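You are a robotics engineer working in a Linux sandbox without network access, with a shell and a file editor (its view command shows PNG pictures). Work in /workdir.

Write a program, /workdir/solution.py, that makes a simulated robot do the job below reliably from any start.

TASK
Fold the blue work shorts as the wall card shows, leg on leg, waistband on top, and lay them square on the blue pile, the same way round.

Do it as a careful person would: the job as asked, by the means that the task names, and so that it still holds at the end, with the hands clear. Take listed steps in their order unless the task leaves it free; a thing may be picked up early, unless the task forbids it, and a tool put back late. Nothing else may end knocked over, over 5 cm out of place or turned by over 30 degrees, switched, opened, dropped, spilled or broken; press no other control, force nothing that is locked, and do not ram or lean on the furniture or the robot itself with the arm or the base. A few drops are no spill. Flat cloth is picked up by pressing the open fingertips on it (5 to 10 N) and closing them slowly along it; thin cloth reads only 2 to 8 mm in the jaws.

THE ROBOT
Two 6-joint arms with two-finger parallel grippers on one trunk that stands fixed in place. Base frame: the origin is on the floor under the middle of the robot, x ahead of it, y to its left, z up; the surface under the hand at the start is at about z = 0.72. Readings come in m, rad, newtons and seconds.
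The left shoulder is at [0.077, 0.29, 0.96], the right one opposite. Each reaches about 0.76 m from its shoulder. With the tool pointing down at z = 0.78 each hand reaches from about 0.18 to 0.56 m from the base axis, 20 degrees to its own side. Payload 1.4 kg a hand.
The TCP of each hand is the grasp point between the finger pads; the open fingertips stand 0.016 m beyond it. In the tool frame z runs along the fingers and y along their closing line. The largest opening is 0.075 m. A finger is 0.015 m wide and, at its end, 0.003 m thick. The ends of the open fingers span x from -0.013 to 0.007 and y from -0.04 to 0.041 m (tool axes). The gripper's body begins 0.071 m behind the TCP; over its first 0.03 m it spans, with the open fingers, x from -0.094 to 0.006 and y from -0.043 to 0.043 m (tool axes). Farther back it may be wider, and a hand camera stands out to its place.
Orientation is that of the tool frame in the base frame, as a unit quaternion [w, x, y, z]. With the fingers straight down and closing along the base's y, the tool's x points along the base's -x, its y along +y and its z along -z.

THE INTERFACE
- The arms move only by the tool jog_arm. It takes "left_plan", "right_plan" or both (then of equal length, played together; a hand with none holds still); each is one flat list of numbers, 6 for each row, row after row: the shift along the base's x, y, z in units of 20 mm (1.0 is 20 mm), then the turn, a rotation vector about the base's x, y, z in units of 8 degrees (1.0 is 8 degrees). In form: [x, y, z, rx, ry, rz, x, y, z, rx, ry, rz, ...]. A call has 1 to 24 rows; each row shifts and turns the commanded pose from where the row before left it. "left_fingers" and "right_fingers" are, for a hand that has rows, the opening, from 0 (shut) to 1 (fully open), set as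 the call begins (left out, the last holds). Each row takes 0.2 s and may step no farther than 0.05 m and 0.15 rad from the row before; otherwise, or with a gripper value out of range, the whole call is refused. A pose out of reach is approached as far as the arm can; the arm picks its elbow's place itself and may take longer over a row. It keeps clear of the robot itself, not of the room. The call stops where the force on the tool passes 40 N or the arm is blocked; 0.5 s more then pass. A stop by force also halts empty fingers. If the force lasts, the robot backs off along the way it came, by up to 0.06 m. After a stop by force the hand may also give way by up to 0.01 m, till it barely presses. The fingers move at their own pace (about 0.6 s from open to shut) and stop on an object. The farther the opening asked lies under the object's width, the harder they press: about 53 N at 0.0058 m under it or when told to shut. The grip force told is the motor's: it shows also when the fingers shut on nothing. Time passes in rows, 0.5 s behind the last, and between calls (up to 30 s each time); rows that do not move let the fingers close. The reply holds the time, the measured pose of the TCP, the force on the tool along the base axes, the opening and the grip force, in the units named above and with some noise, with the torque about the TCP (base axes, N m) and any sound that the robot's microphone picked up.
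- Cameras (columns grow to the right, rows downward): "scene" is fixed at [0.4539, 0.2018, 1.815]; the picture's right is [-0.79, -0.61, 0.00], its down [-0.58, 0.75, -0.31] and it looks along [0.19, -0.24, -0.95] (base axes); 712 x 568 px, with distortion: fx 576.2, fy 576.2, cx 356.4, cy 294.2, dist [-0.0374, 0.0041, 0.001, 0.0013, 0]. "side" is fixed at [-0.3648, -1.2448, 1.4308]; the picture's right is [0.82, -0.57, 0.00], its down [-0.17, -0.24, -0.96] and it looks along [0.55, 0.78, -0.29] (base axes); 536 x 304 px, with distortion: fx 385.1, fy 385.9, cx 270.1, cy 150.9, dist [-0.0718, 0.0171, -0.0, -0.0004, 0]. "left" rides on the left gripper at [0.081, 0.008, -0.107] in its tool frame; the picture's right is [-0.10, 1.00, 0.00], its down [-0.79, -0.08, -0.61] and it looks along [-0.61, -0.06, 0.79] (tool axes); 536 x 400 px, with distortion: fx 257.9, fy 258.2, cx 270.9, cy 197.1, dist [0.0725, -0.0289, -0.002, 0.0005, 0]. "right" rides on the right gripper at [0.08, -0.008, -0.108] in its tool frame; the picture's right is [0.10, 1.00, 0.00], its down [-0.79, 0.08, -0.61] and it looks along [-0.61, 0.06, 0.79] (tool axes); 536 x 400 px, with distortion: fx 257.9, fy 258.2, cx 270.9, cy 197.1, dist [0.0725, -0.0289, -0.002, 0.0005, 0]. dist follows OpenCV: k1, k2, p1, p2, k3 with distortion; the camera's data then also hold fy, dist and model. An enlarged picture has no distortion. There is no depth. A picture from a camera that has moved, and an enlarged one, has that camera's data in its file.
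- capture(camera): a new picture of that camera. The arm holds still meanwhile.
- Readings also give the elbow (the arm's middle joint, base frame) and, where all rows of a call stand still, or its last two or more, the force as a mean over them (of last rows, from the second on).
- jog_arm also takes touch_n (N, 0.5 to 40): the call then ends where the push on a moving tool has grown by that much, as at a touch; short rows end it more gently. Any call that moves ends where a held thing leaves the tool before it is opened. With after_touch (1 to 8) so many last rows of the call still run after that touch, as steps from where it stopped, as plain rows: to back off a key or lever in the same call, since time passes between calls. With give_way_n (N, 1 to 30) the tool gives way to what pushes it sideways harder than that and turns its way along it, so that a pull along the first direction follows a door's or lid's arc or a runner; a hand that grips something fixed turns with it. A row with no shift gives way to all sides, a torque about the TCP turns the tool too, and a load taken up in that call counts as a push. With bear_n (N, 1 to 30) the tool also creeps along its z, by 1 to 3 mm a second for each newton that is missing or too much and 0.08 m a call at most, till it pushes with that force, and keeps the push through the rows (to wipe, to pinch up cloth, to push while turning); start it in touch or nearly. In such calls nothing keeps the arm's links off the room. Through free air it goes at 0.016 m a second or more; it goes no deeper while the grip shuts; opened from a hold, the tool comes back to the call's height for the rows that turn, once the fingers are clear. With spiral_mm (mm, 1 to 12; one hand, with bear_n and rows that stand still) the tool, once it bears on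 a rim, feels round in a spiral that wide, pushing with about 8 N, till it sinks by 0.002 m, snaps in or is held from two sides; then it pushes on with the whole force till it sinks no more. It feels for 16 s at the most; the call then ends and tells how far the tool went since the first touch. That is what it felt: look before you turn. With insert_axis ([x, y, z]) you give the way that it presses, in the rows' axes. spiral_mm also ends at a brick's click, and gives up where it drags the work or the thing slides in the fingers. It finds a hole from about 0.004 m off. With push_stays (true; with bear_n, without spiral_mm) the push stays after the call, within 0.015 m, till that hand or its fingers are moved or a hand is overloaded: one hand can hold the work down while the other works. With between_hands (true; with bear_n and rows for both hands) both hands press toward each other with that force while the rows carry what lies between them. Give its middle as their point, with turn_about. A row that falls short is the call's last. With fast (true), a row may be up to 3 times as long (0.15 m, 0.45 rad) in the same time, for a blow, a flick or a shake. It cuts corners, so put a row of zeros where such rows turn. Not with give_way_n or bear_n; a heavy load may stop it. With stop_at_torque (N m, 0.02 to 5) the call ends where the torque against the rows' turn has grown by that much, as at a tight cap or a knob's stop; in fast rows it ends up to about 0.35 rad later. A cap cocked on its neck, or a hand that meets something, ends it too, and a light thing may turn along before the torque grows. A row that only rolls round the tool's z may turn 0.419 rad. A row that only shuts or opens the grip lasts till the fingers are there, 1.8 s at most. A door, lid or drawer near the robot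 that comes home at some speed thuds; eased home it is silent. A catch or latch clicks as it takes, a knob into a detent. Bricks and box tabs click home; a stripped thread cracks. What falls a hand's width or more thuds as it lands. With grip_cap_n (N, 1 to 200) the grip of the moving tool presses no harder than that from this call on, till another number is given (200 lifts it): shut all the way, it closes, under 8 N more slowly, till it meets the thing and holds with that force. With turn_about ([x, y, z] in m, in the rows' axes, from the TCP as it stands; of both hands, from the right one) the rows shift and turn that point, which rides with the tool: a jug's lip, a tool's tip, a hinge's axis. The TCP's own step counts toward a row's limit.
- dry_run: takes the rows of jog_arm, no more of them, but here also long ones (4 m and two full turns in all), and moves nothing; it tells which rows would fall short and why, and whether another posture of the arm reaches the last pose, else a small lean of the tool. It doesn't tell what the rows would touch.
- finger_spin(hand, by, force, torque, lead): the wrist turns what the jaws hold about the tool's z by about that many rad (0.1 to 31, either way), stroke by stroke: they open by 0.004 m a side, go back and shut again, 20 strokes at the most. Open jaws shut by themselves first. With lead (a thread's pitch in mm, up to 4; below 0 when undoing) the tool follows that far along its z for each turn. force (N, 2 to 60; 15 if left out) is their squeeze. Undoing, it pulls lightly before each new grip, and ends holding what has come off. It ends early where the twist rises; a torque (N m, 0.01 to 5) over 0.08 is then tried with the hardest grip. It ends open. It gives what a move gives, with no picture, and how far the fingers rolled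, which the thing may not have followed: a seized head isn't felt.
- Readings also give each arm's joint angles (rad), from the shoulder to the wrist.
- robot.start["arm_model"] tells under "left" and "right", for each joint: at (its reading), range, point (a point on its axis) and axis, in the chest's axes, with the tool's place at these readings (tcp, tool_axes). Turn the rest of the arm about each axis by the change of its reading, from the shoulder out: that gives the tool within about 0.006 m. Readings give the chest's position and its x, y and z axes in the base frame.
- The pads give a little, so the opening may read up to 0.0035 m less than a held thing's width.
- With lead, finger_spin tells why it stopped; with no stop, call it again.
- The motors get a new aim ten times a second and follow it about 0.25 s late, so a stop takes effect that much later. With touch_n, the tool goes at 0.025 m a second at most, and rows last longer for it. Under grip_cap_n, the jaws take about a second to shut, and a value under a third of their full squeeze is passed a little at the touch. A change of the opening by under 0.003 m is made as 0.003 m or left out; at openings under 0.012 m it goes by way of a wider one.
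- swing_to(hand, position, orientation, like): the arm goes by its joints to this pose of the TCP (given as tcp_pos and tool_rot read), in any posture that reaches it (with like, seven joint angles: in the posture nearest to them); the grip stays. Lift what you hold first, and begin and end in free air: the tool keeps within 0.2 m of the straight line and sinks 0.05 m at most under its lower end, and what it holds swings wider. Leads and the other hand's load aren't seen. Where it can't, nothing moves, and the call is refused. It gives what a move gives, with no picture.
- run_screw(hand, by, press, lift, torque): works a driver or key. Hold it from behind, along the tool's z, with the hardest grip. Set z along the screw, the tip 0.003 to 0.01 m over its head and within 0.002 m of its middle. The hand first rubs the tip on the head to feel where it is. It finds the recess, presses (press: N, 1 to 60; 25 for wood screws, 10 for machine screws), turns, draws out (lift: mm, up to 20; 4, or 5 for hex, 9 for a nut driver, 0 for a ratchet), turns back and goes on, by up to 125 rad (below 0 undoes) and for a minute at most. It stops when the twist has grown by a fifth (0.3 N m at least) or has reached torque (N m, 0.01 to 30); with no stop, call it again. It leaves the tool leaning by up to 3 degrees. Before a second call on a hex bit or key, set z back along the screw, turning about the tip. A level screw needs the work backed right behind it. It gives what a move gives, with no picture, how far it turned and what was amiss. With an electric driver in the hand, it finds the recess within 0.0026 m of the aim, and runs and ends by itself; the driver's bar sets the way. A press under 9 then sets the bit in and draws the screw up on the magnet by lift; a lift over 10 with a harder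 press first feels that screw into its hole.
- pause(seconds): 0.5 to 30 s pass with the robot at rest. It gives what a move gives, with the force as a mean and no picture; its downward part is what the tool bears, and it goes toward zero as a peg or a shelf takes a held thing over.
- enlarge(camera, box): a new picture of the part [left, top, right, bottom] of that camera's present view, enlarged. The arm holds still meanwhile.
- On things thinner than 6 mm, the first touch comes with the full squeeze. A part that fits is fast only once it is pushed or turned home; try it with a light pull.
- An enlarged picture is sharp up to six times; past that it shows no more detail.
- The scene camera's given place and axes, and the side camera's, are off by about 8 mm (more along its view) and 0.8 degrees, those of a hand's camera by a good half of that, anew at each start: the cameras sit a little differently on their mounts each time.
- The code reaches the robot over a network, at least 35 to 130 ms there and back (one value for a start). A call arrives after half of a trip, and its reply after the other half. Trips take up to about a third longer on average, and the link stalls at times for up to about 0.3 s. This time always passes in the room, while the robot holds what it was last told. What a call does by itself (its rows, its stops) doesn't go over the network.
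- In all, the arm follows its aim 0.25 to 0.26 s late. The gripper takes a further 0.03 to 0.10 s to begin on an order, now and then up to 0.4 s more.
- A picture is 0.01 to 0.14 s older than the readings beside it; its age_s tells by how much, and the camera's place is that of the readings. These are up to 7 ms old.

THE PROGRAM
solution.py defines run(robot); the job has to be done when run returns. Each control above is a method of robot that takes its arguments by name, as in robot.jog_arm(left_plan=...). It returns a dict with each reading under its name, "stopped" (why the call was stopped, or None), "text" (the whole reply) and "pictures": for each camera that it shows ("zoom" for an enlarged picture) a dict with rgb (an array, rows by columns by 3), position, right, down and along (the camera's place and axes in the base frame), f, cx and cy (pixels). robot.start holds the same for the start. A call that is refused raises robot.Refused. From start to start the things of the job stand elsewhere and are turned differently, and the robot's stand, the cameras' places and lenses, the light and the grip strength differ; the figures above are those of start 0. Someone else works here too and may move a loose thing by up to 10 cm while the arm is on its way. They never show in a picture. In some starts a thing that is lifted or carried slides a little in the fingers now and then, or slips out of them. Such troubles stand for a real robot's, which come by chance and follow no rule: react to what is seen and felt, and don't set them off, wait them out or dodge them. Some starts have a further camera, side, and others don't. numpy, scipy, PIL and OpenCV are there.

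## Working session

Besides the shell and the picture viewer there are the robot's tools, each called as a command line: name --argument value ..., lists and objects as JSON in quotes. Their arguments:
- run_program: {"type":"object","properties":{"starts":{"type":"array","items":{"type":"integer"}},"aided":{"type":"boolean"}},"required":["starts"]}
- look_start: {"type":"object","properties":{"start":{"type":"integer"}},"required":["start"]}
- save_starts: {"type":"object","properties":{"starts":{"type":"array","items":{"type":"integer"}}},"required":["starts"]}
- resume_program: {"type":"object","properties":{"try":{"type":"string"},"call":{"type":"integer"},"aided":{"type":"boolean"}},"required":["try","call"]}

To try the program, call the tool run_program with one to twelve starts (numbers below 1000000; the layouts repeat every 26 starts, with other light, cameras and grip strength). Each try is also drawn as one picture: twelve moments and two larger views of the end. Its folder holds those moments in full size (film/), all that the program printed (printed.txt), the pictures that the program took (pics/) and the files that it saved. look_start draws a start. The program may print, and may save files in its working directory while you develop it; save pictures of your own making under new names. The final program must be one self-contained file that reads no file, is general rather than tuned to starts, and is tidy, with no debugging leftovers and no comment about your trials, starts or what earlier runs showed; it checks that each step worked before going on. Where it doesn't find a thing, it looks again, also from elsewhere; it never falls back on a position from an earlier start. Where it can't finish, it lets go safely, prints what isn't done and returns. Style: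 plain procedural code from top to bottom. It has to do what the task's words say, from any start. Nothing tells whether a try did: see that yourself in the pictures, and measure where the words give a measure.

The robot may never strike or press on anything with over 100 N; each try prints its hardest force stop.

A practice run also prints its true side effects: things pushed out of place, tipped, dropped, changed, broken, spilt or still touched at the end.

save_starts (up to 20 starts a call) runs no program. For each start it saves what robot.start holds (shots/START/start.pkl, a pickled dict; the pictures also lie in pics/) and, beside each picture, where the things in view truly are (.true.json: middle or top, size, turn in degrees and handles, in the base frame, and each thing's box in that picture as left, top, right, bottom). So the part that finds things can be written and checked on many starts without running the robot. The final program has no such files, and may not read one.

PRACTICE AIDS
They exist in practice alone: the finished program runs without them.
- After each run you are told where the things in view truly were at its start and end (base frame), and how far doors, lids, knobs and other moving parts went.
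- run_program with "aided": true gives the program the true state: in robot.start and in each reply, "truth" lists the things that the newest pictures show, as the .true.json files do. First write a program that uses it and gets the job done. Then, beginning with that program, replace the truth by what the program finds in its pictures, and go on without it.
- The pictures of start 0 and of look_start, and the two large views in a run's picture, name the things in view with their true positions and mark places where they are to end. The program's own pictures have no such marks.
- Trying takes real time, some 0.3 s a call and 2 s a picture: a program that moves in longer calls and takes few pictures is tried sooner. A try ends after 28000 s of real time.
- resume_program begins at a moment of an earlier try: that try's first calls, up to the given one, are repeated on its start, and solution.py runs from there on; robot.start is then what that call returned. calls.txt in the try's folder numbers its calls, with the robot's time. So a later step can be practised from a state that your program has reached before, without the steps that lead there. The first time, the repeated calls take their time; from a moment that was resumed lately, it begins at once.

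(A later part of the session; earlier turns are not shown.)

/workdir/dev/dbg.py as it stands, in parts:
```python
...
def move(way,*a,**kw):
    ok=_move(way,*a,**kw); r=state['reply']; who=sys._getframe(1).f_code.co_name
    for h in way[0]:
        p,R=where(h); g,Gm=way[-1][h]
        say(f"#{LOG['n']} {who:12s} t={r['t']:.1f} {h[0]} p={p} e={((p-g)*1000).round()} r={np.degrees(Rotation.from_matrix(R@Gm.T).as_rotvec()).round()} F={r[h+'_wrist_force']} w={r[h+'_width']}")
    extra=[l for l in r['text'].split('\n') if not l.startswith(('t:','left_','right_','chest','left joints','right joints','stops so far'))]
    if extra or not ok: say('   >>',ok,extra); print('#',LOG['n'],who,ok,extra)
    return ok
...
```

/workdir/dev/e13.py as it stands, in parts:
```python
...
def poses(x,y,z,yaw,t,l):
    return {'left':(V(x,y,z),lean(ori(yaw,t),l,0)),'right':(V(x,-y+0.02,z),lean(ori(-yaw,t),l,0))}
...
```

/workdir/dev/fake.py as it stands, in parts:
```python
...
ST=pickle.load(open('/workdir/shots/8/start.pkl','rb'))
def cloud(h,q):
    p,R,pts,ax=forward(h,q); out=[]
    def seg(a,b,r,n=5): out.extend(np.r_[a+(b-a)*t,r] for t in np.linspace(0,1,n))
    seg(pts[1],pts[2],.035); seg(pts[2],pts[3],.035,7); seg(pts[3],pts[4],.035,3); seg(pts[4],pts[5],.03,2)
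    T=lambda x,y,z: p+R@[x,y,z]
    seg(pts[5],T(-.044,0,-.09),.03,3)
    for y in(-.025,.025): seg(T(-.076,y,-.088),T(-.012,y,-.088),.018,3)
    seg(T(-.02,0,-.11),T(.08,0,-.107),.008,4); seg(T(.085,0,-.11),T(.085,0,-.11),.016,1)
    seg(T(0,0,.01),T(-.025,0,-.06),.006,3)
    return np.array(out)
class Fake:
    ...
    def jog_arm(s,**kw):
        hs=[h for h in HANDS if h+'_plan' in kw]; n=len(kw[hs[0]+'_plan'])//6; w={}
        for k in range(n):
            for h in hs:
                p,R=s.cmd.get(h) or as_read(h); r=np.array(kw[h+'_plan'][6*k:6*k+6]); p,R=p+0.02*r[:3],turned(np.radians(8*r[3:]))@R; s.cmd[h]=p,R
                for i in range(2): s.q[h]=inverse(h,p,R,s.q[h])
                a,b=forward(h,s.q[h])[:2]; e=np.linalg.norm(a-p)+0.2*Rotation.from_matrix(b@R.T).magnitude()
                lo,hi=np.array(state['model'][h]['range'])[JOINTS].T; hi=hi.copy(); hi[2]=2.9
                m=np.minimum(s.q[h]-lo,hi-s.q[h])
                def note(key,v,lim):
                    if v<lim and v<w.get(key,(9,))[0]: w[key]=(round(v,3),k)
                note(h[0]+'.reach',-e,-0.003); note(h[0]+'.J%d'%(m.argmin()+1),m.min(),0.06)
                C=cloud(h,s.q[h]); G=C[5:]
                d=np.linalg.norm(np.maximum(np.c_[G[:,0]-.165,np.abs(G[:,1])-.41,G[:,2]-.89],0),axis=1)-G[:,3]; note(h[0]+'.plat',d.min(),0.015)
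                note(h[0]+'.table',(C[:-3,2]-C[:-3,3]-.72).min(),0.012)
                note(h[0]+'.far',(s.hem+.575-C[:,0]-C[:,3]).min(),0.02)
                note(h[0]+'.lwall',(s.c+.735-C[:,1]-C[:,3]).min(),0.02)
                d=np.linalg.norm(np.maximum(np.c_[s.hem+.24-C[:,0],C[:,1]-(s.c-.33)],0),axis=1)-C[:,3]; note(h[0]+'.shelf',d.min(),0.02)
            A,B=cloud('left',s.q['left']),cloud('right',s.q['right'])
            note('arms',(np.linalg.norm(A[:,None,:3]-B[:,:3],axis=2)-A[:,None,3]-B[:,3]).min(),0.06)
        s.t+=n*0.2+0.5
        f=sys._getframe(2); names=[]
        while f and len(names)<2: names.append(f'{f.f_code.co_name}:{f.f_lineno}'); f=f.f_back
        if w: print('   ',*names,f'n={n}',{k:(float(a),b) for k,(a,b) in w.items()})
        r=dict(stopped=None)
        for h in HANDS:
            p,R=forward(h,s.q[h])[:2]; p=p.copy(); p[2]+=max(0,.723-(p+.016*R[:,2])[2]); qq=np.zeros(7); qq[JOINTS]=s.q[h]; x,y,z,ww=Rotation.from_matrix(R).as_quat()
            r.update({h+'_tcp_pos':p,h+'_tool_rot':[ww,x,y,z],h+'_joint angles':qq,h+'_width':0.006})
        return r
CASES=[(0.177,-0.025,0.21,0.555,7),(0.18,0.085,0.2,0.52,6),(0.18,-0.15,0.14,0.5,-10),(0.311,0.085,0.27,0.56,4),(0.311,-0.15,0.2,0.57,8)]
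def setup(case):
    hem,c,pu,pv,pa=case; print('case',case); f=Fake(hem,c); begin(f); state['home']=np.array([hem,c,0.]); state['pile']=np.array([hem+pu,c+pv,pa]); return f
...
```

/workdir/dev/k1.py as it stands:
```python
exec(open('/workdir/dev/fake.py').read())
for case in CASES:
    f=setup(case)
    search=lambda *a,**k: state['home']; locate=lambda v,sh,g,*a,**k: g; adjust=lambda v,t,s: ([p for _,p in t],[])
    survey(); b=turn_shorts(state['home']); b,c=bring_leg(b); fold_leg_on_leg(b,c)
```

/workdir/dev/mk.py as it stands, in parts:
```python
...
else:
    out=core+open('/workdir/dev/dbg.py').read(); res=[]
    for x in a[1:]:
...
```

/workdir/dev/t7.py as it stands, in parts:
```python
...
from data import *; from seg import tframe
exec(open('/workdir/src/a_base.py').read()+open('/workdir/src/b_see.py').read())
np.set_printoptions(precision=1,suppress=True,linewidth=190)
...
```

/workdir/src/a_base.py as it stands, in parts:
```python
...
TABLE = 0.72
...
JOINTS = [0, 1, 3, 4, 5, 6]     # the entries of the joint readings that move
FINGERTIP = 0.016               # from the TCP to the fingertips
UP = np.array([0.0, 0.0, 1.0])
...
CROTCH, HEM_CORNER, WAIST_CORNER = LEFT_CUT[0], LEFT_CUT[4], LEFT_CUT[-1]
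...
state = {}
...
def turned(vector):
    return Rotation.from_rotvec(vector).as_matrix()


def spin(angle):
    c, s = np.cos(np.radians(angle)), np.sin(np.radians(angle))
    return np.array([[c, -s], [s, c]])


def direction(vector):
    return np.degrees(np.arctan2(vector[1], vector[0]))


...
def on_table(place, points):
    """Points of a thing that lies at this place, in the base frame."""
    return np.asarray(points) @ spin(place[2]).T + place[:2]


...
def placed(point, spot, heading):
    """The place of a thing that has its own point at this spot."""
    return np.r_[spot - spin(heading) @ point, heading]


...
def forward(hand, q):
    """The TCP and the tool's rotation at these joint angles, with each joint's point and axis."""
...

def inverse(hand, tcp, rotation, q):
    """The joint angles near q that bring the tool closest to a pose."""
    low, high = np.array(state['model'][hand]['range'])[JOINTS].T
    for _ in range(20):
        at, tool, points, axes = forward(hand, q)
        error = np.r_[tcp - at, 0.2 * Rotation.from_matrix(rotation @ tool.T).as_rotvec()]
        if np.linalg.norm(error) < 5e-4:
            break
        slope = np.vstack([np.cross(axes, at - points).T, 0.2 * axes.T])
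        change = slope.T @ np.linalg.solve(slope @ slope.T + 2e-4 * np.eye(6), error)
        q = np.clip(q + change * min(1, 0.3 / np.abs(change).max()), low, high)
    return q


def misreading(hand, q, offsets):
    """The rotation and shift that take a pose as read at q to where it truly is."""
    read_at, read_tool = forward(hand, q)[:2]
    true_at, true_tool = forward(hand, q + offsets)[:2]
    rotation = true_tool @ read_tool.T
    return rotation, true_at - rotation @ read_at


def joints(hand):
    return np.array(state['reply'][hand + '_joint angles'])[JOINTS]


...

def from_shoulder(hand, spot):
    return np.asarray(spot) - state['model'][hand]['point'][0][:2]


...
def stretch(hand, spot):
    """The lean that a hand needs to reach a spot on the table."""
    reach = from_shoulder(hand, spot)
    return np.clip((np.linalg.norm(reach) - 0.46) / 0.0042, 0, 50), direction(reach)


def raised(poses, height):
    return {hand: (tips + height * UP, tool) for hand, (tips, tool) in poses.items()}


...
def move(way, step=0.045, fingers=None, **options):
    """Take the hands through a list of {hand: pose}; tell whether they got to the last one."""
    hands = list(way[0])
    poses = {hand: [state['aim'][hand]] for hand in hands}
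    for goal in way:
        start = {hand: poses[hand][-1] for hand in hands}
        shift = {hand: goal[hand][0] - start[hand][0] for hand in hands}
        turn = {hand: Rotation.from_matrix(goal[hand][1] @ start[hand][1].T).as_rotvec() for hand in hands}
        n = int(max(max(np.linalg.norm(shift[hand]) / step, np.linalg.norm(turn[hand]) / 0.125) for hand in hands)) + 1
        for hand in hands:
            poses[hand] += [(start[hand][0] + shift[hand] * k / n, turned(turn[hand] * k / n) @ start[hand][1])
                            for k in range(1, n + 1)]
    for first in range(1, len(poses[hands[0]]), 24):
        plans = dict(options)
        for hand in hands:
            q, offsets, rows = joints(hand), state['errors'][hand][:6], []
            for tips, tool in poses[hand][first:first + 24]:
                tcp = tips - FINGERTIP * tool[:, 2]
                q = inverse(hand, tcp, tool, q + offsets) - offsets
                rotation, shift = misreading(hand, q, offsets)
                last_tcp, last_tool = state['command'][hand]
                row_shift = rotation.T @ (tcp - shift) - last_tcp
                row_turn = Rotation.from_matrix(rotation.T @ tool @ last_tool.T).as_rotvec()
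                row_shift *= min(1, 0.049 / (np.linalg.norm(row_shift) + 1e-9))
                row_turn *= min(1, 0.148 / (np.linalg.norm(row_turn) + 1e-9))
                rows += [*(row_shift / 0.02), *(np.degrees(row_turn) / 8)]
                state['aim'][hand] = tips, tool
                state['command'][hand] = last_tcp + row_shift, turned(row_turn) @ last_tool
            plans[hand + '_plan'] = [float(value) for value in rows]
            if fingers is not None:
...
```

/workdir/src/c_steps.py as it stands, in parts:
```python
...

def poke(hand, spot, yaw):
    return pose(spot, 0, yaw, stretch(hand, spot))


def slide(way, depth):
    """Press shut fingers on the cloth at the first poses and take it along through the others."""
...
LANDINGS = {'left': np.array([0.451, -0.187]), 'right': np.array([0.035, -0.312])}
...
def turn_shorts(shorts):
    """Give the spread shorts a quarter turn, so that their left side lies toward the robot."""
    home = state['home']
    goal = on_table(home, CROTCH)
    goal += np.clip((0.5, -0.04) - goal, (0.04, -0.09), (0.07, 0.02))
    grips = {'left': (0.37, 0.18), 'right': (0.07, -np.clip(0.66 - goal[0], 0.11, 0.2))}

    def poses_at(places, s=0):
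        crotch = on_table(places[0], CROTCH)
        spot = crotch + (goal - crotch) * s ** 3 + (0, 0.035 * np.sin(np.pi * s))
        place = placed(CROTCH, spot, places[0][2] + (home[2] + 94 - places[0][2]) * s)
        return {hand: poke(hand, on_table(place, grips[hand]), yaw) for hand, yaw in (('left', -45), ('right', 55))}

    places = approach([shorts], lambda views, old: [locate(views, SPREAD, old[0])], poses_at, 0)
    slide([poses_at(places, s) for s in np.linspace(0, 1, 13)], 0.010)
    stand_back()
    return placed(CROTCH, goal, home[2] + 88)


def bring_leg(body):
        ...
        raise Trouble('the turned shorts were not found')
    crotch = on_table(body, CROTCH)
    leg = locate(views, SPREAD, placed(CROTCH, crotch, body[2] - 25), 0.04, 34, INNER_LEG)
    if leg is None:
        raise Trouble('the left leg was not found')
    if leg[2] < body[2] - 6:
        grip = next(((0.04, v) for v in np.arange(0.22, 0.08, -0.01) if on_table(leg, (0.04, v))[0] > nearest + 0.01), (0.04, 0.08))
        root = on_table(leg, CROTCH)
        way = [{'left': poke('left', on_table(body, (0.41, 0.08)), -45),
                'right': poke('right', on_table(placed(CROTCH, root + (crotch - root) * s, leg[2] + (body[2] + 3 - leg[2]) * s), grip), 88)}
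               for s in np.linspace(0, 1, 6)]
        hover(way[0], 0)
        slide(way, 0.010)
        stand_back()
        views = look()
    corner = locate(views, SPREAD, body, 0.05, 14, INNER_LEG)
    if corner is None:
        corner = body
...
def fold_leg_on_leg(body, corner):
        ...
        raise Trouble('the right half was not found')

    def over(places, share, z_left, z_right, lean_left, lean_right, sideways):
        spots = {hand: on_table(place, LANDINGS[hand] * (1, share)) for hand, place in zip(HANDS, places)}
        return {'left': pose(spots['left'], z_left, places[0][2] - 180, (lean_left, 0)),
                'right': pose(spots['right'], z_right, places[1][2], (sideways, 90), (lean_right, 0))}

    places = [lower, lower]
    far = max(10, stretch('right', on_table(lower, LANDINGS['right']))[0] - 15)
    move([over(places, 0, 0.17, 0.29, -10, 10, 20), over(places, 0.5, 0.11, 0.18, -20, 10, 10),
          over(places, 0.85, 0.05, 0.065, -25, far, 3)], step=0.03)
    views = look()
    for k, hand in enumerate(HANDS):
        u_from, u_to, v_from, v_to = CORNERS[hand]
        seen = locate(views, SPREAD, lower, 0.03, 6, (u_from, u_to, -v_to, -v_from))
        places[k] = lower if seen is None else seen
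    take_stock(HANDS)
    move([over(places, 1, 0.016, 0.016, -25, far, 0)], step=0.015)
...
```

```bash
cd /workdir; python3 - <<'E'
import re
s=open('src/a_base.py').read()
a=s.index('def inverse'); b=s.index('def misreading')
s=s[:a]+'''def inverse(hand, tips, tool, q, margin=0.0):
    """The joint readings near q that bring a hand closest to a true pose, and whether they reach it."""
    low, high = np.array(state['model'][hand]['range'])[JOINTS].T
    high[2] -= 4 * margin       # a nearly straight elbow is weak
    for _ in range(15):
        tcp, rotation, points, axes = forward(hand, q + state['errors'][hand][:6])
        error = np.r_[tips - FINGERTIP * tool[:, 2] - tcp, 0.2 * Rotation.from_matrix(tool @ rotation.T).as_rotvec()]
        if np.linalg.norm(error) < 0.001:
            break
        slope = np.vstack([np.cross(axes, tcp - points).T, 0.2 * axes.T])
        change = slope.T @ np.linalg.solve(slope @ slope.T + 2e-4 * np.eye(6), error)
        q = np.clip(q + change * min(1, 0.4 / np.abs(change).max()), low + margin, high - margin)
    return q, np.linalg.norm(error) < 0.002


'''+s[b:]
a=s.index('def from_shoulder'); b=s.index('def raised')
s=s[:a]+'''def leant(tool, angle, heading):
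    """Swing the fingers toward a heading."""
    return turned(np.radians(angle) * np.r_[spin(heading) @ (0, -1), 0]) @ tool


def pose(spot, height, yaw, *leans):
    """A hand pose over a spot, with any number of leans (angle, heading)."""
    tool = turned(np.radians(yaw) * UP) @ np.diag([-1.0, 1.0, -1.0])
    for angle, heading in leans:
        tool = leant(tool, angle, heading)
    return np.r_[spot, TABLE + height], tool


def within_reach(hand, tips, tool):
    """The pose with the fingers swung away from the shoulder by as much as the arm needs to reach it."""
    outward, q = direction(tips[:2] - state['model'][hand]['point'][0][:2]), joints(hand)
    for angle in range(0, 70, 3):
        q, reached = inverse(hand, tips, leant(tool, angle, outward), q, 0.06)
        if reached:
            return tips, leant(tool, angle, outward)
    return tips, tool


'''+s[b:]
s=s.replace('''        start = {hand: poses[hand][-1] for hand in hands}
''','''        start = {hand: poses[hand][-1] for hand in hands}
        goal = {hand: within_reach(hand, *goal[hand]) for hand in hands}
''')
s=s.replace('''                tcp = tips - FINGERTIP * tool[:, 2]
                q = inverse(hand, tcp, tool, q + offsets) - offsets
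''','''                q = inverse(hand, tips, tool, q)[0]
''').replace("row_shift = rotation.T @ (tcp - shift) - last_tcp","row_shift = rotation.T @ (tips - FINGERTIP * tool[:, 2] - shift) - last_tcp")
open('src/a_base.py','w').write(s)
s=open('src/c_steps.py').read()
s=s.replace('''def poke(hand, spot, yaw):
    return pose(spot, 0, yaw, stretch(hand, spot))


''','')
s=s.replace("poke(hand, on_table(place, grips[hand]), yaw) for hand, yaw in (('left', -45), ('right', 55))","pose(on_table(place, grips[hand]), 0, yaw) for hand, yaw in (('left', -85), ('right', 70))")
s=s.replace("poke('left', on_table(body, (0.41, 0.08)), -45)","pose(on_table(body, (0.41, 0.08)), 0, -70)").replace("poke('right', on_table(placed(CROTCH, root + (crotch - root) * s, leg[2] + (body[2] + 3 - leg[2]) * s), grip), 88)","pose(on_table(placed(CROTCH, root + (crotch - root) * s, leg[2] + (body[2] + 3 - leg[2]) * s), grip), 0, 88)")
s=s.replace("(0.04, -0.09), (0.07, 0.02)","(0.04, -0.03), (0.07, 0.02)")
s=s.replace("    far = max(10, stretch('right', on_table(lower, LANDINGS['right']))[0] - 15)\n","").replace("far,","0,")
open('src/c_steps.py','w').write(s)
s=open('dev/fake.py').read()
s=s.replace("for i in range(2): s.q[h]=inverse(h,p,R,s.q[h])","for i in range(2): s.q[h]=inverse(h,p+.016*R[:,2],R,s.q[h])[0]").replace("m.min(),0.06","m.min(),0.02")
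s=s.replace("        if w: print(","        if VERB: print('      ',names,*[(h[0],forward(h,s.q[h])[0].round(2),forward(h,s.q[h])[1][:,2].round(2)) for h in hs])\n        if w: print(").replace("def cloud","VERB=False\ndef cloud")
open('dev/fake.py','w').write(s)
s=open('dev/dbg.py').read()
s=s.replace("g,Gm=way[-1][h]","g,Gm=state['aim'][h] if ok else way[-1][h]").replace("F={r[h+'_wrist_force']}","z={R[:,2].round(2)} F={r[h+'_wrist_force']}")
open('dev/dbg.py','w').write(s)
E
time python3 dev/k1.py
```

```text
case (0.177, -0.025, 0.21, 0.555, 7)
    slide:477 turn_shorts:539 n=24 {'r.reach': (-0.06, 21)}
    slide:478 turn_shorts:539 n=3 {'r.reach': (-0.005, 2)}
    fold_leg_on_leg:628 <module>:5 n=1 {'r.reach': (-0.007, 0)}
    fold_leg_on_leg:629 <module>:5 n=4 {'r.reach': (-0.005, 0)}
    stand_back:429 fold_leg_on_leg:630 n=13 {'r.reach': (-0.009, 1)}
case (0.18, 0.085, 0.2, 0.52, 6)
    slide:477 turn_shorts:539 n=24 {'r.reach': (-0.096, 21)}
    slide:478 turn_shorts:539 n=3 {'r.reach': (-0.063, 2)}
    stand_back:429 turn_shorts:540 n=12 {'r.reach': (-0.06, 0), 'r.shelf': (0.016, 5)}
    fold_leg_on_leg:619 <module>:5 n=18 {'r.reach': (-0.074, 17)}
    fold_leg_on_leg:627 <module>:5 n=7 {'r.reach': (-0.079, 6)}
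    fold_leg_on_leg:628 <module>:5 n=1 {'r.reach': (-0.083, 0)}
    fold_leg_on_leg:629 <module>:5 n=4 {'r.reach': (-0.099, 3)}
    stand_back:429 fold_leg_on_leg:630 n=14 {'r.reach': (-0.107, 1), 'r.shelf': (-0.0, 7)}
case (0.18, -0.15, 0.14, 0.5, -10)
    hover:435 approach:442 n=12 {'l.reach': (-0.067, 9), 'l.J4': (0.0, 7)}
    press:458 slide:476 n=6 {'l.reach': (-0.052, 2), 'l.J3': (0.019, 5)}
    slide:477 turn_shorts:539 n=24 {'l.reach': (-0.299, 3), 'l.J3': (0.0, 2), 'l.J2': (0.0, 3), 'l.table': (-0.126, 11), 'r.reach': (-0.073, 23), 'l.plat': (-0.005, 23), 'r.J3': (0.007, 22)}
    slide:478 turn_shorts:539 n=3 {'l.reach': (-0.323, 2), 'l.J2': (0.0, 0), 'l.plat': (-0.005, 2), 'l.table': (-0.126, 0), 'r.reach': (-0.078, 2), 'r.J3': (0.007, 0)}
    stand_back:429 turn_shorts:540 n=14 {'l.reach': (-0.82, 13), 'l.J2': (0.0, 0), 'l.plat': (-0.005, 2), 'l.table': (-0.126, 0), 'r.reach': (-0.09, 2), 'r.J3': (0.007, 0), 'r.J4': (0.0, 2)}
    hover:435 bring_leg:561 n=11 {'l.reach': (-0.912, 3), 'l.J2': (0.0, 0), 'l.table': (-0.176, 10), 'l.lwall': (-0.039, 10)}Traceback (most recent call last):
  File "/workdir/dev/k1.py", line 5, in <module>
    survey(); b=turn_shorts(state['home']); b,c=bring_leg(b); fold_leg_on_leg(b,c)
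                                                ~~~~~~~~~^^^
  File "<string>", line 561, in bring_leg
  File "<string>", line 436, in hover
Trouble: the hands did not get over the cloth

real	0m16.772s
user	0m16.786s
sys	0m0.091s
```

```bash
cd /workdir; cat > dev/k2.py <<'E'
exec(open('/workdir/dev/fake.py').read())
f=setup(CASES[0])
lo,hi=np.array(state['model']['right']['range'])[JOINTS].T
for z in (0,0.08,0.2):
 for yaw in (0,45,70,90,-90):
  out=[]
  for a in (0,10,20,30,40,50,60):
    q=joints('right'); best=0
    for r in np.arange(0.3,0.8,0.005):
        p,R=pose((0.06+r,-0.3),z,yaw,(a,0))
        q,ok=inverse('right',p,R,q,0.06)
        if ok: best=r; qq=q
    out.append('%.3f(%s)'%(best,'E' if qq[2]>2.7 else 'W'))
  print(z,yaw,*out)
E
python3 dev/k2.py
```

```text
case (0.177, -0.025, 0.21, 0.555, 7)
0 0 0.495(W) 0.540(W) 0.585(W) 0.625(W) 0.670(W) 0.705(W) 0.730(W)
0 45 0.505(W) 0.550(W) 0.595(W) 0.635(W) 0.675(W) 0.710(W) 0.735(W)
0 70 0.520(W) 0.565(W) 0.610(W) 0.650(W) 0.685(W) 0.720(W) 0.740(W)
0 90 0.535(W) 0.580(W) 0.625(W) 0.665(W) 0.700(W) 0.725(W) 0.745(W)
0 -90 0.535(W) 0.580(W) 0.625(W) 0.665(W) 0.700(W) 0.725(W) 0.745(W)
0.08 0 0.480(W) 0.530(W) 0.575(W) 0.620(W) 0.665(W) 0.705(W) 0.735(W)
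0.08 45 0.495(W) 0.540(W) 0.585(W) 0.630(W) 0.675(W) 0.710(W) 0.740(W)
0.08 70 0.510(W) 0.555(W) 0.600(W) 0.645(W) 0.685(W) 0.720(W) 0.750(W)
0.08 90 0.525(W) 0.570(W) 0.615(W) 0.660(W) 0.700(W) 0.730(W) 0.755(W)
0.08 -90 0.525(W) 0.570(W) 0.615(W) 0.660(W) 0.700(W) 0.730(W) 0.755(W)
0.2 0 0.420(W) 0.485(W) 0.535(W) 0.585(W) 0.635(W) 0.680(W) 0.720(W)
0.2 45 0.430(W) 0.495(W) 0.550(W) 0.600(W) 0.645(W) 0.690(W) 0.730(W)
0.2 70 0.445(W) 0.515(W) 0.565(W) 0.615(W) 0.660(W) 0.705(W) 0.740(W)
0.2 90 0.460(W) 0.530(W) 0.580(W) 0.630(W) 0.675(W) 0.715(W) 0.750(W)
0.2 -90 0.460(W) 0.530(W) 0.580(W) 0.630(W) 0.675(W) 0.715(W) 0.750(W)
```

```bash
cd /workdir; python3 - <<'E'
s=open('src/a_base.py').read()
a=s.index('def inverse'); b=s.index('def misreading')
s=s[:a]+'''def inverse(hand, tips, tool, q):
    """The joint readings near q that bring a hand to a true pose, and whether the arm takes them with ease."""
    for _ in range(15):
        tcp, rotation, points, axes = forward(hand, q + state['errors'][hand][:6])
        error = np.r_[tips - FINGERTIP * tool[:, 2] - tcp, 0.2 * Rotation.from_matrix(tool @ rotation.T).as_rotvec()]
        if np.linalg.norm(error) < 0.001:
            break
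        slope = np.vstack([np.cross(axes, tcp - points).T, 0.2 * axes.T])
        change = slope.T @ np.linalg.solve(slope @ slope.T + 1e-4 * np.eye(6), error)
        q = q + change * min(1, 0.4 / np.abs(change).max())
        q[2] = min(q[2], 2.75)      # a nearly straight elbow is weak
    low, high = np.array(state['model'][hand]['range'])[JOINTS].T
    return q, np.linalg.norm(error) < 0.002 and (q > low + 0.06).all() and (q < high - 0.06).all()


'''+s[b:]
s=s.replace('''    outward, q = direction(tips[:2] - state['model'][hand]['point'][0][:2]), joints(hand)
    for angle in range(0, 70, 3):
        q, reached = inverse(hand, tips, leant(tool, angle, outward), q, 0.06)
        if reached:
''','''    outward = direction(tips[:2] - state['model'][hand]['point'][0][:2])
    for angle in range(0, 70, 3):
        if inverse(hand, tips, leant(tool, angle, outward), joints(hand))[1]:
''')
open('src/a_base.py','w').write(s)
s=open('dev/fake.py').read()
s=s.replace("                a,b=forward(h,s.q[h])[:2]","                s.q[h]=np.clip(s.q[h],*np.array(state['model'][h]['range'])[JOINTS].T); a,b=forward(h,s.q[h])[:2]")
open('dev/fake.py','w').write(s)
E
time python3 dev/k1.py
```

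```text
case (0.177, -0.025, 0.21, 0.555, 7)
    fold_leg_on_leg:626 <module>:5 n=5 {'r.reach': (-0.003, 4)}
    fold_leg_on_leg:627 <module>:5 n=1 {'r.reach': (-0.009, 0)}
    fold_leg_on_leg:628 <module>:5 n=4 {'r.reach': (-0.006, 0)}
    stand_back:428 fold_leg_on_leg:629 n=13 {'r.reach': (-0.011, 1)}
case (0.18, 0.085, 0.2, 0.52, 6)
    slide:476 turn_shorts:538 n=24 {'r.J3': (0.0, 20), 'r.reach': (-0.089, 21)}
    slide:477 turn_shorts:538 n=3 {'r.reach': (-0.003, 2)}
    stand_back:428 turn_shorts:539 n=13 {'r.reach': (-0.361, 12), 'r.J3': (0.0, 2), 'r.shelf': (-0.018, 12)}
    hover:434 bring_leg:560 n=11 {'r.reach': (-0.446, 3), 'r.J3': (0.0, 0), 'arms': (-0.017, 4), 'r.plat': (-0.035, 8), 'r.table': (-0.075, 10)}Traceback (most recent call last):
  File "/workdir/dev/k1.py", line 5, in <module>
    survey(); b=turn_shorts(state['home']); b,c=bring_leg(b); fold_leg_on_leg(b,c)
                                                ~~~~~~~~~^^^
  File "<string>", line 560, in bring_leg
  File "<string>", line 435, in hover
Trouble: the hands did not get over the cloth

real	0m4.781s
user	0m4.858s
sys	0m0.080s
```

```bash
cd /workdir; cat > dev/k2.py <<'E'
exec(open('/workdir/dev/fake.py').read())
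f=setup(CASES[1])
for spot in ((0.55,-0.1),(0.62,-0.08),(0.66,-0.05)):
  for a in (0,15,30,45):
    p,R=pose(spot,0,70,(a,22)); print(spot,a,inverse('right',p,R,joints('right')))
print(joints('right'), state['model']['right']['at'])
E
python3 dev/k2.py
```

```text
case (0.18, 0.085, 0.2, 0.52, 6)
(0.55, -0.1) 0 (array([ 0.446,  1.381,  0.561,  1.159,  1.571, -0.781]), np.False_)
(0.55, -0.1) 15 (array([ 0.451,  1.134,  1.07 ,  0.676,  1.588, -0.773]), np.True_)
(0.55, -0.1) 30 (array([ 0.458,  0.936,  1.562,  0.121,  1.608, -0.773]), np.True_)
(0.55, -0.1) 45 (array([ 0.466,  0.883,  1.885, -0.411,  1.629, -0.781]), np.True_)
(0.62, -0.08) 0 (array([ 0.427,  1.473,  0.363,  1.224,  1.568, -0.761]), np.False_)
(0.62, -0.08) 15 (array([ 0.43 ,  1.417,  0.503,  0.929,  1.582, -0.798]), np.False_)
(0.62, -0.08) 30 (array([ 0.434,  1.203,  1.008,  0.406,  1.596, -0.794]), np.True_)
(0.62, -0.08) 45 (array([ 0.438,  1.067,  1.459, -0.169,  1.609, -0.799]), np.True_)
(0.66, -0.05) 0 (array([ 0.441,  1.48 ,  0.325,  1.21 ,  1.563, -0.683]), np.False_)
(0.66, -0.05) 15 (array([ 0.447,  1.49 ,  0.355,  0.969,  1.586, -0.768]), np.False_)
(0.66, -0.05) 30 (array([ 0.452,  1.479,  0.446,  0.68 ,  1.604, -0.781]), np.False_)
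(0.66, -0.05) 45 (array([ 0.457,  1.246,  1.071,  0.04 ,  1.623, -0.786]), np.True_)
[0.415 0.438 1.477 1.225 1.567 0.414] [0.41574, 0.43808, 0.0, 1.47707, 1.22522, 1.56713, 0.41277]
```

```bash
cd /workdir && ls && ls src dev && cat src/a_base.py
```

```text
dev
out
pics
runs
shots
solution.py
src
start0
dev:
card.py
data.py
dbg.py
e1.py
e10.py
e11.py
e12.py
e13.py
e2.py
e3.py
e4.py
e5.py
e6.py
e7.py
e8.py
e9.py
fake.py
k1.py
k2.py
kin.py
lay.py
lay2.py
lib0.py
mk.py
orth.py
seg.py
sheet.py
t1.py
t2.py
t3.py
t4.py
t5.py
t6.py
t7.py
t8.py
view.py
vis.py

src:
a_base.py
b_see.py
c_steps.py
"""Fold the work shorts leg on leg, then in half, and lay them square on the pile.

Lengths are metres and angles degrees (joints: radians), in the base frame.
A hand pose is (fingertips, rotation).  A place on the table is (x, y, heading).
"""
import cv2
import numpy as np
from scipy.optimize import least_squares
from scipy.spatial.transform import Rotation

TABLE = 0.72
HANDS = ('left', 'right')
SIDE = {'left': 1, 'right': -1}
JOINTS = [0, 1, 3, 4, 5, 6]     # the entries of the joint readings that move
FINGERTIP = 0.016               # from the TCP to the fingertips
UP = np.array([0.0, 0.0, 1.0])

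# The cut of the shorts: u from the hems to the waistband, v from the middle seam to the left.
LEFT_CUT = np.array([(0.189, 0), (0.183, 0.009), (0.165, 0.0175), (0, 0.035), (0, 0.3185), (0.17, 0.302),
                     (0.192, 0.286), (0.225, 0.284), (0.30, 0.266), (0.37, 0.238), (0.44, 0.198), (0.479, 0.197)])
RIGHT_CUT = LEFT_CUT * (1, -1)
CROTCH, HEM_CORNER, WAIST_CORNER = LEFT_CUT[0], LEFT_CUT[4], LEFT_CUT[-1]
SPREAD_CUT = np.vstack([LEFT_CUT, RIGHT_CUT[:0:-1]])
STRIP_CUT = np.vstack([RIGHT_CUT, (0.479, 0)])
# Folded pairs about their middle, the waistband toward +u: the upper and the lower one of the pile.
FOLDED_CUT = np.array([(0.135, 0.152), (0.131, -0.040), (0.087, -0.043), (0.062, -0.059), (0.061, -0.137),
                       (-0.11, -0.130), (-0.137, -0.119), (-0.129, 0.157)])
LOWER_CUT = np.array([(0.125, 0.150), (0.125, -0.039), (0.087, -0.040), (0.06, -0.056), (0.053, -0.151),
                      (-0.05, -0.145), (-0.11, -0.134), (-0.146, -0.110), (-0.133, 0.155)])
# A shape is a list of layers: (outline, height over the table).
SPREAD = [(SPREAD_CUT, 0.002), (SPREAD_CUT, 0.008)]
STRIP = [(STRIP_CUT, 0.003), (STRIP_CUT, 0.013)]
PILE = [(FOLDED_CUT, 0.030), (LOWER_CUT, 0.008)]

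state = {}


class Trouble(Exception):
    """A step can't be done."""


# ---------------------------------------------------------------- geometry

def turned(vector):
    return Rotation.from_rotvec(vector).as_matrix()


def spin(angle):
    c, s = np.cos(np.radians(angle)), np.sin(np.radians(angle))
    return np.array([[c, -s], [s, c]])


def direction(vector):
    return np.degrees(np.arctan2(vector[1], vector[0]))


def wrap(angle):
    return (angle + 180) % 360 - 180


def on_table(place, points):
    """Points of a thing that lies at this place, in the base frame."""
    return np.asarray(points) @ spin(place[2]).T + place[:2]


def in_own(place, points):
    return (np.asarray(points) - place[:2]) @ spin(place[2])


def placed(point, spot, heading):
    """The place of a thing that has its own point at this spot."""
    return np.r_[spot - spin(heading) @ point, heading]


def outside(outline, points):
    """How far each point lies outside an outline (below 0: inside)."""
    sides = np.roll(outline, -1, 0) - outline
    d = points[:, None] - outline
    along = np.clip((d * sides).sum(2) / (sides * sides).sum(1), 0, 1)
    distance = np.sqrt(((d - along[..., None] * sides) ** 2).sum(2).min(1))
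    spans = (d[..., 1] < 0) != (d[..., 1] < sides[:, 1])
    before = (d[..., 0] * sides[:, 1] - d[..., 1] * sides[:, 0]) * np.sign(sides[:, 1]) < 0
    return np.where((spans & before).sum(1) % 2, -distance, distance)


def rim(outline):
    """Points a centimetre apart along an outline, and the outward normals there."""
    points, normals = [], []
    for a, b in zip(outline, np.roll(outline, -1, 0)):
        length = np.linalg.norm(b - a)
        n = max(1, round(length / 0.01))
        points += [a + (b - a) * (k + 0.5) / n for k in range(n)]
        normals += [spin(90) @ (b - a) / length] * n
    points, normals = np.array(points), np.array(normals)
    return points, normals * np.sign(outside(outline, points + 0.001 * normals))[:, None]


# ---------------------------------------------------------------- the arms

def forward(hand, q):
    """The TCP and the tool's rotation at these joint angles, with each joint's point and axis."""
    model = state['model'][hand]
    rotation, shift, points, axes = np.eye(3), state['chest'], [], []
    for angle, j in zip(q, JOINTS):
        point, axis = np.array(model['point'][j]), np.array(model['axis'][j])
        points.append(rotation @ point + shift)
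        axes.append(rotation @ axis)
        step = cv2.Rodrigues(axis / np.linalg.norm(axis) * (angle - model['at'][j]))[0]
        shift, rotation = shift + rotation @ (point - step @ point), rotation @ step
    return rotation @ model['tcp'] + shift, rotation @ np.transpose(model['tool_axes']), np.array(points), np.array(axes)


def inverse(hand, tips, tool, q):
    """The joint readings near q that bring a hand to a true pose, and whether the arm takes them with ease."""
    for _ in range(15):
        tcp, rotation, points, axes = forward(hand, q + state['errors'][hand][:6])
        error = np.r_[tips - FINGERTIP * tool[:, 2] - tcp, 0.2 * Rotation.from_matrix(tool @ rotation.T).as_rotvec()]
        if np.linalg.norm(error) < 0.001:
            break
        slope = np.vstack([np.cross(axes, tcp - points).T, 0.2 * axes.T])
        change = slope.T @ np.linalg.solve(slope @ slope.T + 1e-4 * np.eye(6), error)
        q = q + change * min(1, 0.4 / np.abs(change).max())
        q[2] = min(q[2], 2.75)      # a nearly straight elbow is weak
    low, high = np.array(state['model'][hand]['range'])[JOINTS].T
    return q, np.linalg.norm(error) < 0.002 and (q > low + 0.06).all() and (q < high - 0.06).all()


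def misreading(hand, q, offsets):
    """The rotation and shift that take a pose as read at q to where it truly is."""
    read_at, read_tool = forward(hand, q)[:2]
    true_at, true_tool = forward(hand, q + offsets)[:2]
    rotation = true_tool @ read_tool.T
    return rotation, true_at - rotation @ read_at


def joints(hand):
    return np.array(state['reply'][hand + '_joint angles'])[JOINTS]


def as_read(hand):
    w, x, y, z = state['reply'][hand + '_tool_rot']
    return np.array(state['reply'][hand + '_tcp_pos']), Rotation.from_quat([x, y, z, w]).as_matrix()


def where(hand):
    """The true pose of a hand."""
    tcp, tool = as_read(hand)
    rotation, shift = misreading(hand, joints(hand), state['errors'][hand][:6])
    return rotation @ (tcp + FINGERTIP * tool[:, 2]) + shift, rotation @ tool


def take_stock(hands):
    """Count the next move from where the hands are, so that it makes up for their trailing."""
    for hand in hands:
        state['aim'][hand], state['command'][hand] = where(hand), as_read(hand)


def leant(tool, angle, heading):
    """Swing the fingers toward a heading."""
    return turned(np.radians(angle) * np.r_[spin(heading) @ (0, -1), 0]) @ tool


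def pose(spot, height, yaw, *leans):
    """A hand pose over a spot, with any number of leans (angle, heading)."""
    tool = turned(np.radians(yaw) * UP) @ np.diag([-1.0, 1.0, -1.0])
    for angle, heading in leans:
        tool = leant(tool, angle, heading)
    return np.r_[spot, TABLE + height], tool


def within_reach(hand, tips, tool):
    """The pose with the fingers swung away from the shoulder by as much as the arm needs to reach it."""
    outward = direction(tips[:2] - state['model'][hand]['point'][0][:2])
    for angle in range(0, 70, 3):
        if inverse(hand, tips, leant(tool, angle, outward), joints(hand))[1]:
            return tips, leant(tool, angle, outward)
    return tips, tool


def raised(poses, height):
    return {hand: (tips + height * UP, tool) for hand, (tips, tool) in poses.items()}


def aimed(hands):
    return {hand: state['aim'][hand] for hand in hands}


def width(hand):
    return state['reply'][hand + '_width']


def move(way, step=0.045, fingers=None, **options):
    """Take the hands through a list of {hand: pose}; tell whether they got to the last one."""
    hands = list(way[0])
    poses = {hand: [state['aim'][hand]] for hand in hands}
    for goal in way:
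        start = {hand: poses[hand][-1] for hand in hands}
        goal = {hand: within_reach(hand, *goal[hand]) for hand in hands}
        shift = {hand: goal[hand][0] - start[hand][0] for hand in hands}
        turn = {hand: Rotation.from_matrix(goal[hand][1] @ start[hand][1].T).as_rotvec() for hand in hands}
        n = int(max(max(np.linalg.norm(shift[hand]) / step, np.linalg.norm(turn[hand]) / 0.125) for hand in hands)) + 1
        for hand in hands:
            poses[hand] += [(start[hand][0] + shift[hand] * k / n, turned(turn[hand] * k / n) @ start[hand][1])
                            for k in range(1, n + 1)]
    for first in range(1, len(poses[hands[0]]), 24):
        plans = dict(options)
        for hand in hands:
            q, offsets, rows = joints(hand), state['errors'][hand][:6], []
            for tips, tool in poses[hand][first:first + 24]:
                q = inverse(hand, tips, tool, q)[0]
                rotation, shift = misreading(hand, q, offsets)
                last_tcp, last_tool = state['command'][hand]
                row_shift = rotation.T @ (tips - FINGERTIP * tool[:, 2] - shift) - last_tcp
                row_turn = Rotation.from_matrix(rotation.T @ tool @ last_tool.T).as_rotvec()
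                row_shift *= min(1, 0.049 / (np.linalg.norm(row_shift) + 1e-9))
                row_turn *= min(1, 0.148 / (np.linalg.norm(row_turn) + 1e-9))
                rows += [*(row_shift / 0.02), *(np.degrees(row_turn) / 8)]
                state['aim'][hand] = tips, tool
                state['command'][hand] = last_tcp + row_shift, turned(row_turn) @ last_tool
            plans[hand + '_plan'] = [float(value) for value in rows]
            if fingers is not None:
                plans[hand + '_fingers'] = fingers
        state['reply'] = state['robot'].jog_arm(**plans)
        if state['reply']['stopped'] or any(np.linalg.norm(where(h)[0] - state['aim'][h][0]) > 0.04 for h in hands):
            take_stock(hands)
            return False
    return True
```

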